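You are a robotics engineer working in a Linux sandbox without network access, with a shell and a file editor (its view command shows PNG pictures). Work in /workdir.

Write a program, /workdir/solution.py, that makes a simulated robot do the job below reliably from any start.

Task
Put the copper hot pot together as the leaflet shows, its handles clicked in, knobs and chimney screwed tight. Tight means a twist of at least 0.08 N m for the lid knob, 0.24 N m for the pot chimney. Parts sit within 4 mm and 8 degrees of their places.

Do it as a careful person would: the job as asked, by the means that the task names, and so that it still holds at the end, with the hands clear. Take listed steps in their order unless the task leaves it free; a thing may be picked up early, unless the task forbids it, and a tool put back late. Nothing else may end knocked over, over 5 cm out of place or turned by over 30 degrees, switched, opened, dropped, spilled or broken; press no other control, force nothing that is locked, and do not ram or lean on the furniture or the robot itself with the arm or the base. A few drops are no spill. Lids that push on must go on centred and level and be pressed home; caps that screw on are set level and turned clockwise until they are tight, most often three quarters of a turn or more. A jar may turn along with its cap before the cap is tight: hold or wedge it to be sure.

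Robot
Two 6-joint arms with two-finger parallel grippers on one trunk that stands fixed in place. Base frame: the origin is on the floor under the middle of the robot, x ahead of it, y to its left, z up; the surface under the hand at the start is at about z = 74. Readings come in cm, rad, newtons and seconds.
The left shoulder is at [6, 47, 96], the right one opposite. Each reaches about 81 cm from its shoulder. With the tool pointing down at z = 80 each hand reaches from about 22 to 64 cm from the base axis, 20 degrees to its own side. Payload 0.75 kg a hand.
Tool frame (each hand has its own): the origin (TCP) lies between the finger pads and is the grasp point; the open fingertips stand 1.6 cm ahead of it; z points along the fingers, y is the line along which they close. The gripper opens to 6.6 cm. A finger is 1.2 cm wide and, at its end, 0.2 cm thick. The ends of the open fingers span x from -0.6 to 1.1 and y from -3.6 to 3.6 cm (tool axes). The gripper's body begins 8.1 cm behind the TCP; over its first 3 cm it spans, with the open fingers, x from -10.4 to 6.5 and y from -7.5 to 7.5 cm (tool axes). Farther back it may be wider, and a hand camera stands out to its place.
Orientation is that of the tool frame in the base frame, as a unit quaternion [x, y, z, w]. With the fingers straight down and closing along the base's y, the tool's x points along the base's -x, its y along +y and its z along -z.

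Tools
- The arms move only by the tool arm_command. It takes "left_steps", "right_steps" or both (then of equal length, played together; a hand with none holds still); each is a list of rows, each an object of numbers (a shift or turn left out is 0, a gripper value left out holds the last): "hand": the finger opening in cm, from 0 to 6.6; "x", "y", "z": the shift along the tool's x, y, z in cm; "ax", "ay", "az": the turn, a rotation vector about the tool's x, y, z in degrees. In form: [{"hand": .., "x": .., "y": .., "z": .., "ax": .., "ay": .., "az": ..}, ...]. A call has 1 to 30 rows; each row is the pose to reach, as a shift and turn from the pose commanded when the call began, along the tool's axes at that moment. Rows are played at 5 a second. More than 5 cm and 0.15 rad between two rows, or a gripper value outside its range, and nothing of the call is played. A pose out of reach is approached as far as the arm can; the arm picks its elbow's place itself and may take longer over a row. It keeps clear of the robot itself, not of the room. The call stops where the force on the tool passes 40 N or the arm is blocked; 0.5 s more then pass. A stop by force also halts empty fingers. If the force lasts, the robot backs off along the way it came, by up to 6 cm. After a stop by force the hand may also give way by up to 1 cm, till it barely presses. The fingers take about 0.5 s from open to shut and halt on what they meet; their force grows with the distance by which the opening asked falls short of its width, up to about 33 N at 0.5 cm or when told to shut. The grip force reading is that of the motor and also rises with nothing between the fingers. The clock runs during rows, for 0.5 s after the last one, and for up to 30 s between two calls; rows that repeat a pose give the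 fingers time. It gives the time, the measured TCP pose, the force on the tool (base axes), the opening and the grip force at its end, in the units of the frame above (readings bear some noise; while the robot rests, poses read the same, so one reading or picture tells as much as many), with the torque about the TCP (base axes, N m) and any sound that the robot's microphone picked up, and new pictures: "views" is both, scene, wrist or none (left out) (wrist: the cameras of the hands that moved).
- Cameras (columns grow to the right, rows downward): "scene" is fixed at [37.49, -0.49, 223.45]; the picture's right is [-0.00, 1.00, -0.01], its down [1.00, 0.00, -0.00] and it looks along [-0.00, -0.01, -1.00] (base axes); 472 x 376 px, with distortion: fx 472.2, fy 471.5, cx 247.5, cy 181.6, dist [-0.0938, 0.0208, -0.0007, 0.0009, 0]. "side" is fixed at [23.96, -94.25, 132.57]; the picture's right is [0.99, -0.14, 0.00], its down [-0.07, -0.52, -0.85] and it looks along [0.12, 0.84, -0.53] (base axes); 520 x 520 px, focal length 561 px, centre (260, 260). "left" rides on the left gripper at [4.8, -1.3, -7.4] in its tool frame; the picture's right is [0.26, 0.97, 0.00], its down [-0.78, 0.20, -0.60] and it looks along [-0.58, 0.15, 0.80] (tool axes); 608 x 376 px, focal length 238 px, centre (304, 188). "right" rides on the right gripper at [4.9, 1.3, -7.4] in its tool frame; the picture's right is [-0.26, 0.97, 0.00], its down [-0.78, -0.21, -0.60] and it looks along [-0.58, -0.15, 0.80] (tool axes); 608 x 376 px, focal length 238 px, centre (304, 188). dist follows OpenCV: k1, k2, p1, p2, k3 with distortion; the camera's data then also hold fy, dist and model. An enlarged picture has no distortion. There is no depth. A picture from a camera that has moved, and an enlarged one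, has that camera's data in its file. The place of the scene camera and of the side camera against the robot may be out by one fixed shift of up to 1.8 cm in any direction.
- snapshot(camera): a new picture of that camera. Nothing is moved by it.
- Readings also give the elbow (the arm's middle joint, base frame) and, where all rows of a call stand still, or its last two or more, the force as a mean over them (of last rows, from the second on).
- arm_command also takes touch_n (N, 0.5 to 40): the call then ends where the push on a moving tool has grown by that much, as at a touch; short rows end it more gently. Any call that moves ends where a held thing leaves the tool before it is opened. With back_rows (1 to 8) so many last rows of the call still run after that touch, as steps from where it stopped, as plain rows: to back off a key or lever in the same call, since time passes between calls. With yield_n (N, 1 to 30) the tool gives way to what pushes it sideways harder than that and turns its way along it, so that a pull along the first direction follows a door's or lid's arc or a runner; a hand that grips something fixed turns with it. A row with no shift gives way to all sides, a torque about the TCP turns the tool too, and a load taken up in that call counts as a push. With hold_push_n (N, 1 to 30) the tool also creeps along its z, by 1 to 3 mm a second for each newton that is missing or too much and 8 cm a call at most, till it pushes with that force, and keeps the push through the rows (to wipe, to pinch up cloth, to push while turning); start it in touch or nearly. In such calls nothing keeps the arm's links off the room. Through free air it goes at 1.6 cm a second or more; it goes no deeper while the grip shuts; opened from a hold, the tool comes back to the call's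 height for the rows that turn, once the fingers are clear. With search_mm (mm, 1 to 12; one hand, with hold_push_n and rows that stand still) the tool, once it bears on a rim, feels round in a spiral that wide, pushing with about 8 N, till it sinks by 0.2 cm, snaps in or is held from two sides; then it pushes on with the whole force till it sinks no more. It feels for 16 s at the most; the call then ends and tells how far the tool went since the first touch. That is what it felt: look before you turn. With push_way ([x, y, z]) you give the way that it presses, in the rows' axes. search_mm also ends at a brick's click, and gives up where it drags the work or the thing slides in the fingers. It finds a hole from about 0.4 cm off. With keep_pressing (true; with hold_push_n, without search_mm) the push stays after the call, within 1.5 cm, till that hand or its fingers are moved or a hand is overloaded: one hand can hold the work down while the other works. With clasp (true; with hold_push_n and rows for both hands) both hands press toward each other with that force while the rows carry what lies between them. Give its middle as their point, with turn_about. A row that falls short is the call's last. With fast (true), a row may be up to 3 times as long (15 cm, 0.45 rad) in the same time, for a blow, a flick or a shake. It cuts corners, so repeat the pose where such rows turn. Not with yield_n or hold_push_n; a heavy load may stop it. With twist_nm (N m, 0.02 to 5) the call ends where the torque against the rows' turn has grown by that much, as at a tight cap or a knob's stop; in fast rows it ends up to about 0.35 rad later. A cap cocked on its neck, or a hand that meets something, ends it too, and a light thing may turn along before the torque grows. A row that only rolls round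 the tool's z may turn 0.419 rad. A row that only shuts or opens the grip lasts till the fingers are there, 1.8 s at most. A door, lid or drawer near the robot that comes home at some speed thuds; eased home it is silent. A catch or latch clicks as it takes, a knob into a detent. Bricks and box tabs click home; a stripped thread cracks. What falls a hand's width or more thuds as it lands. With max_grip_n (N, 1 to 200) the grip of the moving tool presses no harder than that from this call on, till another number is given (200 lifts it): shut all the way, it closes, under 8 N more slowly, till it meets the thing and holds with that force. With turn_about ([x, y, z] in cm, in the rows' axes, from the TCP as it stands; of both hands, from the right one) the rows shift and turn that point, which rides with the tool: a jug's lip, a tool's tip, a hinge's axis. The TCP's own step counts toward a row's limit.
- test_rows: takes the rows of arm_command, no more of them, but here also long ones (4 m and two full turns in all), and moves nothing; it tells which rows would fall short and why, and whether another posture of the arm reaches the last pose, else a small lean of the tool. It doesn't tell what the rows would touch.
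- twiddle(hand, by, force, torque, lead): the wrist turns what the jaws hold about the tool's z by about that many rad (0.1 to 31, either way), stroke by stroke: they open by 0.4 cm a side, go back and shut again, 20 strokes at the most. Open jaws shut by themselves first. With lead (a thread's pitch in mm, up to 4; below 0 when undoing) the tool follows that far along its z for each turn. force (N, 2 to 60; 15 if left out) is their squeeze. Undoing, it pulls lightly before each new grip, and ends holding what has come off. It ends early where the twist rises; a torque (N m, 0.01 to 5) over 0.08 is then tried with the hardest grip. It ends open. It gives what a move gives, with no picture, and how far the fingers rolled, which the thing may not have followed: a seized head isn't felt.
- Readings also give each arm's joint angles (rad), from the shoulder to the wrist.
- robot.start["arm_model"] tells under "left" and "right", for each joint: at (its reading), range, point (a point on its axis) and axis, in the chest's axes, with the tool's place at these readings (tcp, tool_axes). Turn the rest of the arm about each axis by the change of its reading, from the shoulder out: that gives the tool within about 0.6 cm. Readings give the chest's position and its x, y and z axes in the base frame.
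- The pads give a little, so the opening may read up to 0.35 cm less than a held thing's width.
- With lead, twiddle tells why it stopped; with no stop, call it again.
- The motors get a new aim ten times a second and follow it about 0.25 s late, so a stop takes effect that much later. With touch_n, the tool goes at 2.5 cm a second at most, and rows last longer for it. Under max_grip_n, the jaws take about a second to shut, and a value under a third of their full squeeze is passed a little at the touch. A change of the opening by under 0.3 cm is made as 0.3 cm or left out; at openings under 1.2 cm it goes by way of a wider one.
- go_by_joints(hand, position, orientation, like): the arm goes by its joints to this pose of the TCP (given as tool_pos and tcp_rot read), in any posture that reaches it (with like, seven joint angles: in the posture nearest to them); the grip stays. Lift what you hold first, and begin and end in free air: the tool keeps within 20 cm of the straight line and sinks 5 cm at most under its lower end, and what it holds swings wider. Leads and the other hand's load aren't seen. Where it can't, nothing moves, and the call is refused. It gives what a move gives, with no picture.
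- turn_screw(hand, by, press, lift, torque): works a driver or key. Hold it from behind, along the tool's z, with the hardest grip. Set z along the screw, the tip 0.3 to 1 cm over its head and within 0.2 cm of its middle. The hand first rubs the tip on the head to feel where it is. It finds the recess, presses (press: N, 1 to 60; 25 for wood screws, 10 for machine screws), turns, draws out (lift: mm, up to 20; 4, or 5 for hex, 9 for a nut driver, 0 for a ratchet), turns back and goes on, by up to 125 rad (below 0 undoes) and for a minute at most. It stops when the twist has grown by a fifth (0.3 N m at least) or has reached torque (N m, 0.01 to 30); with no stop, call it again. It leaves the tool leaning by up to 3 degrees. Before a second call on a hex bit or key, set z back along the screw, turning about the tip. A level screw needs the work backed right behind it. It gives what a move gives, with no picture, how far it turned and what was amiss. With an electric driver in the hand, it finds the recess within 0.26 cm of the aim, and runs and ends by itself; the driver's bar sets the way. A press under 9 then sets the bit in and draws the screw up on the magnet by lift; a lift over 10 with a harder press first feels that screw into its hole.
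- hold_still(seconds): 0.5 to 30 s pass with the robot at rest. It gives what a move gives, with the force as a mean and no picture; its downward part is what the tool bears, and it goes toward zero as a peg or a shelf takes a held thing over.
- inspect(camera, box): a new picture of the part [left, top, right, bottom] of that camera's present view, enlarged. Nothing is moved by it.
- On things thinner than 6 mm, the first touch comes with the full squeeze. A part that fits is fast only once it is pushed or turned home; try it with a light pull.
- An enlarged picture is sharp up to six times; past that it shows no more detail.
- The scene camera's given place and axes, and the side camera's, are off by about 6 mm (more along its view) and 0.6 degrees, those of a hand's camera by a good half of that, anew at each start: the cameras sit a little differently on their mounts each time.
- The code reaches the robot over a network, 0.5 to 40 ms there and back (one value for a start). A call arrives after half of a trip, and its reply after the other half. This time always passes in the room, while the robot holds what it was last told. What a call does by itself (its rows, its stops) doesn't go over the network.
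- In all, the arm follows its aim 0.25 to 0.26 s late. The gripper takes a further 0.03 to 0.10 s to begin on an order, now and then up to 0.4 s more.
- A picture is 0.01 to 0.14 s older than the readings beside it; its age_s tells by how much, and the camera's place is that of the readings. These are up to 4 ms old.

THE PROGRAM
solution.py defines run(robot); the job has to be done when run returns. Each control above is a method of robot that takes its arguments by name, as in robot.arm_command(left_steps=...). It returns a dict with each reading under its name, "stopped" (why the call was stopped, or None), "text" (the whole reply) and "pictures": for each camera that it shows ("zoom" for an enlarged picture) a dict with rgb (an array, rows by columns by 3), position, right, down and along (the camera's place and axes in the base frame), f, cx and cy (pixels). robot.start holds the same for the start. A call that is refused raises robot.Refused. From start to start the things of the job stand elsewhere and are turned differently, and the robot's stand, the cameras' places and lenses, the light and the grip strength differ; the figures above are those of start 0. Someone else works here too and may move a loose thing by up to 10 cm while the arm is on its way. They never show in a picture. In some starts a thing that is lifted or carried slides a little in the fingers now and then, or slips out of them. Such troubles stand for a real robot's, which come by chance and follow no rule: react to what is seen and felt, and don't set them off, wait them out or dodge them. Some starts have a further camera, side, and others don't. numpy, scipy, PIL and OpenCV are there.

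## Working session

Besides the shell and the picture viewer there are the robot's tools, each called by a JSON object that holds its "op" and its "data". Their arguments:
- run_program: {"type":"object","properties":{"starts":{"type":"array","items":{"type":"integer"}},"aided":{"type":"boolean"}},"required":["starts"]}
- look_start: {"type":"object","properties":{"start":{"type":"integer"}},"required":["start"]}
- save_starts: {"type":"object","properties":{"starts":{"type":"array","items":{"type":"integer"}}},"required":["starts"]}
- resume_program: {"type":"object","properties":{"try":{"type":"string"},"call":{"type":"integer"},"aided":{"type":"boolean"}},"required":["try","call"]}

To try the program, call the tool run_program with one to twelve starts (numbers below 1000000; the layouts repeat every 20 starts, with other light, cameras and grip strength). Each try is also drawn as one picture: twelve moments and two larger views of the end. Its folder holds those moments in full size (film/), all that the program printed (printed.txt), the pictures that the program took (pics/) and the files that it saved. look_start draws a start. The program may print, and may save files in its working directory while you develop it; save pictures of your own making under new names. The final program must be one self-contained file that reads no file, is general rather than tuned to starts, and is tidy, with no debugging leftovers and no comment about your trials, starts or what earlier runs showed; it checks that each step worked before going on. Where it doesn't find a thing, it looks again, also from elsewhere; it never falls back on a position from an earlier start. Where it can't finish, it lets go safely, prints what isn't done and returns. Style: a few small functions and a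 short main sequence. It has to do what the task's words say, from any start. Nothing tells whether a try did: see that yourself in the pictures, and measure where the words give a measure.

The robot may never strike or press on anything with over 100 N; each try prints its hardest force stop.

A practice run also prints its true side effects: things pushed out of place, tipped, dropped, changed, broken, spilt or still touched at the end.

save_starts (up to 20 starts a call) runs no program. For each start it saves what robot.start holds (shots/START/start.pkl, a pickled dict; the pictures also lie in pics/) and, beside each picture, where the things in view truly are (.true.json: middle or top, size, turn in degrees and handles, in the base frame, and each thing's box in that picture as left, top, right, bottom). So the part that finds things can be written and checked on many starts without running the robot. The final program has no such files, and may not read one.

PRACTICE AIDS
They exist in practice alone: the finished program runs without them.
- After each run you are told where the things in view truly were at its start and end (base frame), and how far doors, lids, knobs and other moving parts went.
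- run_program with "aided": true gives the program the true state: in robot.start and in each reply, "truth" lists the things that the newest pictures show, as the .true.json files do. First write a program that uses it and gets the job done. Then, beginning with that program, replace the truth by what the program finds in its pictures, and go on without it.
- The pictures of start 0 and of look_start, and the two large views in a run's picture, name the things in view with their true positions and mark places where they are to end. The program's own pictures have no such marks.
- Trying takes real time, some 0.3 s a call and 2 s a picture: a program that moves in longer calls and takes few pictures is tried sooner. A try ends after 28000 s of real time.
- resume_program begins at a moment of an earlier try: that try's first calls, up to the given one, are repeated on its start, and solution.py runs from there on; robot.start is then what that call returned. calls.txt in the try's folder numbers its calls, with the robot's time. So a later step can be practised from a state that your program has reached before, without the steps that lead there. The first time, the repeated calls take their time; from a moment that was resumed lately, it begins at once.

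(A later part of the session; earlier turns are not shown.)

View /workdir/pics/m.png

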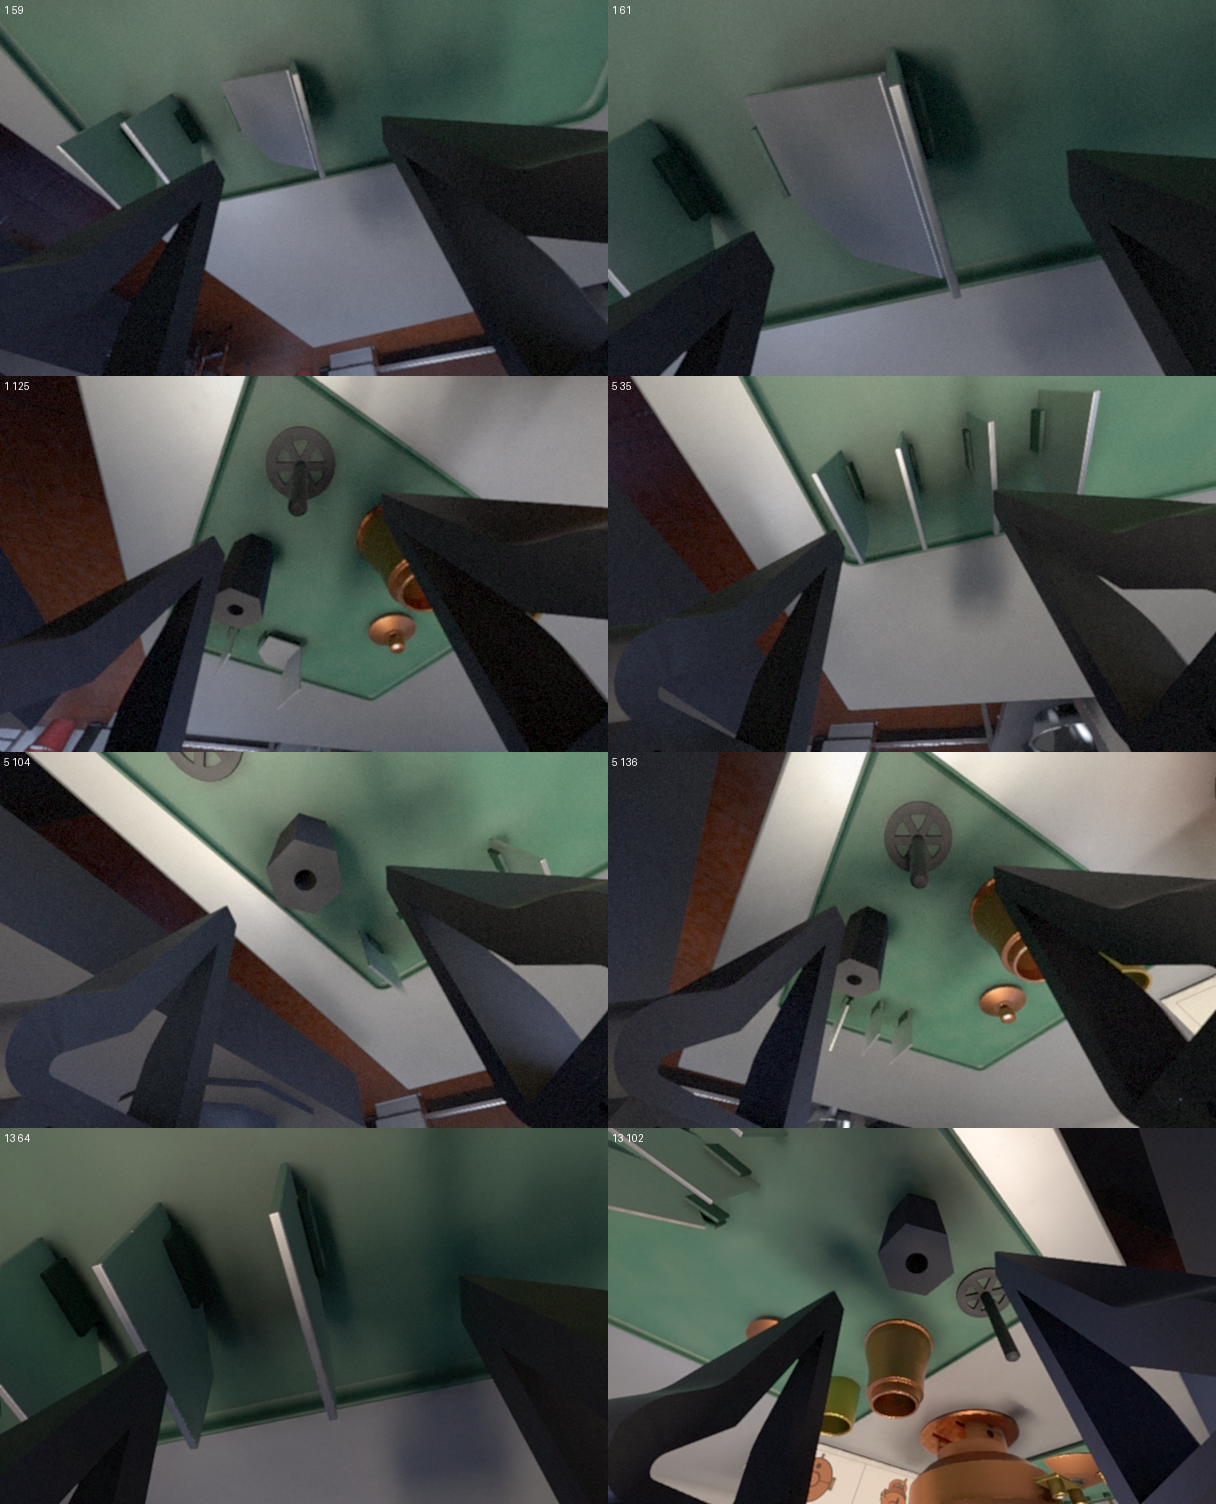

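```bash
cd /workdir && wc -l dev/*.py && cat dev/b.sh
```

```text
   155 dev/a_geom.py
    52 dev/b_shapes.py
    26 dev/brief.py
     3 dev/build.py
   150 dev/c_vision.py
   201 dev/d_arm.py
   204 dev/e_world.py
   144 dev/f_survey.py
    58 dev/fake.py
    26 dev/fitp.py
   102 dev/g_plan.py
   214 dev/h_moves.py
    92 dev/hooks.py
   325 dev/i_steps.py
    12 dev/l1.py
    35 dev/log.py
     7 dev/odd.py
    27 dev/p_probe3.py
    12 dev/p_zoom.py
    19 dev/pecks.py
    19 dev/plot.py
    21 dev/see.py
     8 dev/sub.py
    14 dev/t1.py
    26 dev/t2.py
    35 dev/t3.py
    14 dev/t4.py
    21 dev/t5.py
    35 dev/t6.py
    23 dev/t7.py
    13 dev/tlog.py
    48 dev/util.py
    22 dev/z_drop.py
    10 dev/z_main.py
    66 dev/z_p1.py
    41 dev/z_p2.py
     7 dev/z_res.py
  2287 total
cd /workdir; python3 dev/build.py $(cd dev; ls [a-o]_*.py | sed 's/.py$//') ${1:-z_main} hooks && python3 -c "import solution"
```

```bash
cd /workdir && cat dev/a_geom.py dev/b_shapes.py dev/c_vision.py
```

```text
import copy
from collections import namedtuple

import cv2
import numpy as np
from scipy.linalg import block_diag
from scipy.spatial.transform import Rotation

inv, norm = np.linalg.inv, np.linalg.norm
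chance = np.random.default_rng(0)


class Mishap(Exception):
    """Something did not go as expected; the step has to be looked at afresh."""


# ---------------------------------------------------------------- poses (cm, degrees)

def pose(shift=(0, 0, 0), turn=(0, 0, 0)):
    """A rigid motion, or rows of them for rows of shifts and turns."""
    shift, turn = np.broadcast_arrays(shift, turn)
    T = np.tile(np.eye(4), shift.shape[:-1] + (1, 1))
    T[..., :3, :3], T[..., :3, 3] = Rotation.from_rotvec(np.radians(turn)).as_matrix(), shift
    return T


def at(x=0., y=0., z=0., yaw=0.):
    return pose((x, y, z), (0, 0, yaw))


def upright(T, z):
    return at(*T[:2, 3], z, yaw_of(T))


def turn_of(T):
    return np.degrees(Rotation.from_matrix(T[:3, :3]).as_rotvec())


def yaw_of(T):
    return np.degrees(np.arctan2(T[1, 0] - T[0, 1], T[0, 0] + T[1, 1]))


def tilt_of(T):
    return np.degrees(np.arccos(np.clip(T[2, 2], -1, 1)))


def wrap(angle, period=360.):
    return (angle + period / 2) % period - period / 2


def apply(T, points):
    return np.asarray(points, float) @ T[:3, :3].T + T[:3, 3]


def frame_of(axes, origin):
    return pose(origin, Rotation.from_matrix(np.array(axes).T).as_rotvec(degrees=True))


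def gap_between(T, goal):
    """Shifts (cm) and turns (rad) along the world's axes that lead from poses to their goals."""
    turn = goal[..., :3, :3] @ np.swapaxes(T[..., :3, :3], -1, -2)
    return np.concatenate([goal[..., :3, 3] - T[..., :3, 3], Rotation.from_matrix(turn).as_rotvec()], -1)


def adjoint(T):
    """Takes a small motion along and about the axes of T to one along and about those of the world."""
    R = T[:3, :3]
    return np.block([[R, np.radians(np.cross(T[:3, 3], R.T).T)], [np.zeros((3, 3)), R]])


def hand_pose(place, heading=0., pitch=0.):
    """The tool pointing down, its camera looking along heading, and its fingers swung that way by pitch."""
    return at(*place, heading) @ pose(turn=(0, 180 - pitch, 0))


def lattice(*axes):
    return np.stack(np.meshgrid(*axes, indexing="ij"), -1).reshape(-1, len(axes))


def span(half, step):
    n = int(np.ceil(half / step))
    return np.arange(-n, n + 1) * step


# ---------------------------------------------------------------- meshes

def skin(rings, closed=True):
    """Triangles between successive rings of points."""
    m, n = rings.shape[:2]
    i, j = np.mgrid[:m - 1, :n if closed else n - 1].reshape(2, -1)
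    a, b = i * n + j, i * n + (j + 1) % n
    return rings.reshape(-1, 3), np.r_[np.c_[a, b, b + n], np.c_[a, b + n, a + n]]


def lathe(profile, n=40, arc=None, spread=(0, 0)):
    """Turns (radius, height) points about z; spread pulls the quarters apart to a rounded rectangle."""
    angle = np.radians(np.linspace(*arc, n) if arc else (np.arange(n) + .5) * 360 / n)
    way = np.c_[np.cos(angle), np.sin(angle)]
    rings = [np.c_[max(r, 1e-3) * way + np.sign(way) * spread, np.full(n, z)] for r, z in profile]
    return skin(np.array(rings), closed=not arc)


def loft(*outlines):
    """Closed body through convex outlines of equal length."""
    rings = np.array(outlines, float)
    ends = [1e-3 * ring + .999 * ring.mean(0) for ring in rings[[0, -1]]]
    return skin(np.array([ends[0], *rings, ends[1]]))


def plate(outline, y0, y1):
    return loft(*[[(x, y, z) for x, z in outline] for y in (y0, y1)])


def box(x0, x1, y0, y1, z0, z1):
    return plate([(x0, z0), (x1, z0), (x1, z1), (x0, z1)], y0, y1)


def wire(path, radius, n=20):
    """Round bar along a path of (x, z) points."""
    path = np.array([(x, 0, z) for x, z in path])
    along = np.gradient(path, np.r_[0, np.cumsum(norm(np.diff(path, axis=0), axis=1))], axis=0)
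    side = np.cross(along / norm(along, axis=1, keepdims=True), (0, 1, 0))
    angle = np.arange(n)[:, None] * 2 * np.pi / n
    return loft(*(path[:, None] + radius * (side[:, None] * np.cos(angle) + np.sin(angle) * (0, 1, 0))))


def put(piece, T):
    return apply(T, piece[0]), piece[1]


class Shape:
    """A mesh with its edges; those that are creases or outlines show in pictures."""

    def __init__(self, *pieces):
        first = np.cumsum([0] + [len(v) for v, _ in pieces])
        self.points = np.vstack([v for v, _ in pieces])
        self.faces = np.vstack([f + k for (_, f), k in zip(pieces, first)])
        a, b, c = self.points[self.faces.T]
        normal = np.cross(b - a, c - a)
        normal /= norm(normal, axis=1, keepdims=True) + 1e-15
        sides = np.sort(self.faces[:, [0, 1, 1, 2, 2, 0]].reshape(-1, 2), axis=1)
        self.edges, one = np.unique(sides, axis=0, return_index=True)
        other = len(sides) - 1 - np.unique(sides[::-1], axis=0, return_index=True)[1]
        self.normals = normal[one // 3], normal[other // 3]
        self.crease = (one == other) | ((self.normals[0] * self.normals[1]).sum(1) < .93)
        a, b = self.points[self.edges.T]
        cloud = np.vstack([a + share * (b - a) for share in np.linspace(0, 1, 9)])
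        self.cloud = cloud[np.unique(np.round(cloud / .8), axis=0, return_index=True)[1]]
        self.middle = (self.points.min(0) + self.points.max(0)) / 2
        self.radius = norm(self.points - self.middle, axis=1).max()

    def lines(self, eye):
        sight = self.points[self.edges[:, 0]] - eye
        one, other = [(n * sight).sum(1) for n in self.normals]
        return self.edges[self.crease | (one * other < 0)]


# ---------------------------------------------------------------- the kit (each shape stands on z = 0)

def pot_shape():
    """The handles lie along x; the door faces -y."""
    pieces = [lathe([(0, 0), (7.98, 0), (7.98, .4), (7.78, .6), (0, .6)], 64),
              lathe([(5.38, .6), (5.38, 2.95)], arc=(-58, 238)),
              lathe([(5.38, 2.95), (5.38, 5.05), (7.58, 5.56), (9.64, 7.46), (9.94, 11.15), (10.35, 11.15),
                     (10.35, 11.9), (10.09, 11.9), (10.09, 11.48), (9.59, 11.48), (9.19, 7.5), (7.65, 5.95),
                     (3.68, 5.95), (3.68, 13.03), (3.03, 13.03), (3.03, 14.5), (2.76, 14.5), (2.76, 8.38),
                     (2.14, 8.38), (2.14, 8.1)], 64)]
    socket = lathe([(.8, 9.6), (.8, 10.96), (.5, 10.96), (.38, 10.85), (.38, 9.6)], 24)
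    for s in (1, -1):
        pieces += [box(s * 2.32, s * 2.57, -5.95, 3.6, .6, 1.1), box(s * 9.8, s * 12.25, -3.09, 3.09, 9.17, 9.6),
                   box(s * 9.14, s * 10.3, -.27, .27, 11.48, 12.38), *[put(socket, at(s * 11.43, y)) for y in (2.2, -2.2)]]
        ribs = box(3.6, 4.5, s * .19, s * .43, 5.95, 10.4), box(8.6, 9.5, s * .19, s * .43, 8, 10.47)
        pieces += [put(rib, at(yaw=yaw)) for rib in ribs for yaw in (45, 135, 225, 315)]
    return Shape(*pieces)


def finger_pieces(gap):
    """Blades and knuckles of the two fingers, in the tool's frame."""
    def slab(*levels):
        return loft(*[[(a, .168 - .101 * z, z), (b, .168 - .101 * z, z), (b, y, z), (a, y, z)] for a, b, y, z in levels])

    pieces = [slab((-.13, .85, .16, 1.6), (-2.47, 2.11, 3.03, -4.8)), slab((-2.47, 2.11, 3.03, -4.8), (-2, 2.3, 3, -7.4)),
              put(lathe([(0, .7), (1, .7), (1, 2.7), (0, 2.7)], 24), pose((1.82, 0, -5.03), (-90, 0, 0)))]
    return [((v + (0, gap / 2, 0)) * (1, s, 1), f) for v, f in pieces for s in (1, -1)]


BEND = [(2.2, 0), (2.2, 1)] + [(.93 + 1.27 * np.cos(a), 3.98 + 1.27 * np.sin(a)) for a in np.linspace(0, np.pi / 2, 7)]
SHAPES = {
    "pot": pot_shape(),
    "tray": Shape(lathe([(1.4, 0), (1.4, .84), (1.15, .84), (.9, .4)], 32, spread=(15.54, 14.55))),
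    "pan": Shape(put(loft(*lathe([(.45, 0), (.55, .1), (.55, 1.43)], 24, spread=(1.65, 3.77))[0].reshape(3, -1, 3)), at(0, 3.68)),
                 box(-.81, .81, -8, -.64, 0, .29), put(lathe([(.8, .29), (.8, 2.98), (.6, 3.19), (0, 3.19)], 24), at(0, -7.17))),
    "grate": Shape(lathe([(1.8, 0), (2.6, 0), (2.6, .43), (1.8, .43), (1.8, 0)]),
                   lathe([(.48, .43), (.48, 8.04), (.33, 8.19), (0, 8.19)], 24),
                   *[put(box(-1.82, 1.82, -.3, .3, 0, .43), at(yaw=yaw)) for yaw in (0, 60, 120)]),
    "charcoal": Shape(lathe([(0, 0), (2.05, 0), (2.05, 7.5), (0, 7.5)], 6), lathe([(.58, 7.5), (.58, 7.51)], 24)),
    "divider": Shape(plate([(-2.7, 0), (.7, 0), (2.7, 1.95), (2.7, 5.1), (-2.7, 5.1)], -.13, .13)),
    "handle": Shape(wire(BEND + [(-x, z) for x, z in BEND[::-1]], .39)),
    "lid": Shape(lathe([(9.96, 0), (9.96, .3), (5.53, 1.36), (3.9, 1.73), (3.21, 1.7), (3.21, 1.5), (9.96, 0)], arc=(-177.7, -2.3))),
    "stud": Shape(lathe([(1.08, .8), (1.08, 1.41), (.99, 1.5), (.29, 1.5), (.29, 2.87), (.19, 2.98), (0, 2.98)], 32)),
    "knob": Shape(lathe([(0, 0), (.98, 0), (.98, 1.05), (1.38, 1.45), (1.38, 2.22), (.9, 2.58), (0, 2.58)], 32)),
    "chimney": Shape(lathe([(3.2, 0), (3.68, 0), (3.68, .36), (3.45, .36), (3.43, 1.5), (2.53, 4.9), (2.53, 6.33),
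                            (2.08, 6.33), (2.08, 7.35), (1.85, 7.35), (1.85, 5), (3.2, 1.5), (3.2, 0)])),
    "pipe": Shape(lathe([(2.28, 0), (2.53, 0), (2.53, 4.98), (2.28, 4.98), (2.28, 0)])),
    "cap": Shape(lathe([(0, 0), (2.03, 0), (2.03, .75), (2.78, .75), (2.78, .88), (1.19, 1.4), (.55, 1.47), (.55, 2),
                        (.88, 2.18), (.88, 3.17), (.59, 3.38), (0, 3.38)])),
}


# ---------------------------------------------------------------- pictures

def camera_of(picture):
    return frame_of([picture[k] for k in ("right", "down", "along")], picture["position"])


class View:
    """A picture with its colour gradients; eye is the camera that took it."""

    def __init__(self, picture, eye):
        self.rgb, self.eye = np.ascontiguousarray(picture["rgb"], np.uint8), eye
        self.f, self.centre = picture["f"], np.array([picture["cx"], picture["cy"]]) - .5
        self.size = np.array(self.rgb.shape[1::-1])
        if "dist" in picture:
            lens = [np.array([[self.f, 0, self.centre[0]], [0, fy, self.centre[1]], [0, 0, 1]])
                    for fy in (picture["fy"], self.f)]
            self.rgb = cv2.undistort(self.rgb, lens[0], np.array(picture["dist"], float), None, lens[1])
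        self.light = cv2.GaussianBlur(np.log(self.rgb.astype(np.float32) + 25), (0, 0), 1.)
        self.dx, self.dy = [cv2.Sobel(self.light, cv2.CV_32F, *d, scale=1 / 8) for d in ((1, 0), (0, 1))]
        self.grain, self.fields = max(float(np.median(norm(self.dx, axis=2))), .002), {}

    @property
    def camera(self):
        return self.eye.pose

    def pixels(self, local):
        return self.f * local[..., :2] / np.maximum(local[..., 2:], .1) + self.centre.astype(local.dtype)

    def project(self, points):
        return self.pixels(apply(inv(self.camera), points))

    def hidden(self, local, solids):
        """Which points (camera frame) lie behind a face of the solids."""
        uv, covered = self.pixels(local).astype(np.float32), np.zeros(len(local), bool)
        for corners in solids if len(local) else ():
            corners = corners[(corners[..., 2].min(1) > .3) & (corners[..., 2].min(1) < local[:, 2].max())]
            flat = self.pixels(corners)
            low, high = flat.min(1).astype(np.float32), flat.max(1).astype(np.float32)
            near = np.flatnonzero(((low < uv.max(0)) & (high > uv.min(0))).all(1))
            left = np.flatnonzero(~covered)
            u, v = uv[left, :1], uv[left, 1:]
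            i, k = np.nonzero((u > low[near, 0]) & (u < high[near, 0]) & (v > low[near, 1]) & (v < high[near, 1]))
            i, k = left[i], near[k]
            d = flat[k] - uv[i, None]
            share = d[:, [1, 2, 0], 0] * d[:, [2, 0, 1], 1] - d[:, [1, 2, 0], 1] * d[:, [2, 0, 1], 0]
            share /= share.sum(1, keepdims=True) + 1e-12
            nearness = (share / corners[k, :, 2]).sum(1)
            covered[i[(share > 1e-6).all(1) & (nearness * (local[i, 2] - .06) > 1)]] = True
        return covered

    def solid(self, shape, T):
        return apply(inv(self.camera) @ T, shape.points)[shape.faces]

    def outline(self, shape, T, solids, spacing=5.):
        """Visible points on a shape's lines, each with a second one a little farther along, in the shape's frame."""
        seen = inv(self.camera) @ T
        lines = shape.points[shape.lines(inv(seen)[:3, 3])]
        lines = lines[apply(seen, lines)[..., 2].min(1) > 1]
        length = np.minimum(norm(np.diff(self.pixels(apply(seen, lines)), axis=1)[:, 0], axis=1), 1000)
        total = np.r_[0, np.cumsum(length)]
        places = np.arange(spacing / 2, total[-1], spacing)
        k = np.searchsorted(total, places) - 1
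        along = lines[k, 1] - lines[k, 0]
        points = lines[k, 0] + along * ((places - total[k]) / length[k])[:, None]
        marks = np.stack([points, points + .05 * along / norm(along, axis=1, keepdims=True)], 1)
        uv = self.pixels(apply(seen, points))
        marks = marks[((uv > 4) & (uv < self.size - 5)).all(1)]
        return marks[~self.hidden(apply(seen, marks[:, 0]), solids)]

    def trace(self, marks):
        """The pixels of marks (camera frame), and the normals of their lines there."""
        uv = self.pixels(marks)
        along = uv[..., 1, :] - uv[..., 0, :]
        normal = np.stack([-along[..., 1], along[..., 0]], -1)
        return uv[..., 0, :], normal / (np.hypot(normal[..., :1], normal[..., 1:]) + 1e-9)

    def edges_across(self, uv, normal, reach):
        """The clearest picture edges along each normal: their offsets and their strengths (0 to 1)."""
        steps = np.arange(-reach - 1, reach + 2)
        along = normal[:, ::-1] * (1, -1)
        gx = gy = 0
        for side in (-2, 0, 2):
            grid = ((uv + side * along)[:, None] + steps[:, None] * normal[:, None]).astype(np.float32)
            gx = gx + cv2.remap(self.dx, grid, None, cv2.INTER_LINEAR) / 3
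            gy = gy + cv2.remap(self.dy, grid, None, cv2.INTER_LINEAR) / 3
        across, aslant = [norm(gx * w[:, :1, None] + gy * w[:, 1:, None], axis=2) for w in (normal, along)]
        before, here, after = across[:, :-2], across[:, 1:-1], across[:, 2:]
        height = np.where((here > before) & (here >= after), np.maximum(here - 2 * aslant[:, 1:-1], 0), 0)
        offset = steps[1:-1] + np.clip((after - before) / (2 * np.maximum(2 * here - before - after, 1e-9)), -.5, .5)
        best = np.argsort(-height, axis=1)[:, :2 + reach // 2]
        height = np.take_along_axis(height, best, 1) / self.grain
        return np.take_along_axis(offset, best, 1), height ** 2 / (height ** 2 + 9) * (height / (height + 6)) ** .5

    def field(self, blur):
        """The way that the picture's edges run near each pixel, as the cosine and sine of twice its angle."""
        if blur not in self.fields:
            xx, yy, xy = (self.dx ** 2).sum(2), (self.dy ** 2).sum(2), (self.dx * self.dy).sum(2)
            field = np.dstack([xx - yy, 2 * xy]) / (xx + yy + (4 * self.grain) ** 2)[..., None]
            field = cv2.GaussianBlur(field, (0, 0), blur) * max(1., .7 * blur)
            field /= np.maximum(1, norm(field, axis=2, keepdims=True))
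            self.fields[blur] = np.pad(field, ((1, 1), (1, 1), (0, 0)))
        return self.fields[blur]

    def agreement(self, marks, poses, blur=1., most=300):
        """How well the marks' lines meet picture edges (up to 1), for each of these poses of their frame."""
        if len(marks) < 6:
            return np.zeros(len(poses))
        marks, scores = marks[::len(marks) // most + 1].reshape(-1, 3).astype(np.float32), []
        seen = (inv(self.camera) @ poses).astype(np.float32)
        for batch in np.array_split(seen, len(seen) * len(marks) // 100000 + 1):
            local = marks @ batch[:, :3, :3].transpose(0, 2, 1) + batch[:, None, :3, 3]
            uv, normal = self.trace(local.reshape(len(batch), -1, 2, 3))
            u, v = [np.clip(uv[..., k] + 1.5, 0, self.size[k] + 1).astype(int) for k in (0, 1)]
            field, nx, ny = self.field(blur)[v, u], normal[..., 0], normal[..., 1]
            scores.append((field[..., 0] * (nx * nx - ny * ny) + 2 * field[..., 1] * nx * ny).mean(1))
        return np.concatenate(scores)

    def search(self, marks, T, doubt, count, caution=.003):
        """The motion in the frame of T, within its doubt (a covariance), that lays the marks best on the picture."""
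        root, best = np.linalg.cholesky(doubt), np.zeros((1, 6))
        for share, blur in ((1.2, 5.), (.4, 3.), (.2, 2.), (.08, 1.)):
            tries = np.r_[best, best[chance.integers(len(best), size=count)] + share * chance.normal(size=(count, 6))]
            steps = tries @ root.T
            cost = (caution * tries ** 2 + .1 * np.maximum(abs(tries) - 3, 0)).sum(1)
            score = self.agreement(marks, T @ pose(steps[:, :3], steps[:, 3:]), blur) - cost
            best = tries[np.argsort(-score)[:count // 50]]
        return root @ best[0]

    def evidence(self, marks, T, reach):
        """For each mark: how it moves across its line with a motion in the frame of T, and the edges near it."""
        seen = inv(self.camera) @ T
        local = apply(seen, marks)
        uv, normal = self.trace(local)
        depth = np.maximum(local[:, 0, 2:], .5)
        pull = np.c_[normal, -(normal * local[:, 0, :2]).sum(1, keepdims=True) / depth] * self.f / depth @ seen[:3, :3]
        return np.c_[pull, np.radians(np.cross(marks[:, 0], pull))], *self.edges_across(uv, normal, reach)


def settle(J, offsets, strength, known, guess, widths):
    """Least squares in which each point takes the edges near it, more and more narrowly."""
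    x = np.zeros(J.shape[1])
    for width in widths:
        liking = strength * np.exp(-.5 * ((offsets - (J @ x)[:, None]) / width) ** 2)
        total = liking.sum(1) + 1e-9
        weight = total / (total + .25) / (4 * width) ** 2
        information = J.T @ (J * weight[:, None]) + known
        x = np.linalg.solve(information, J.T @ (weight * (liking * offsets).sum(1) / total) + known @ guess)
    return x, information
```

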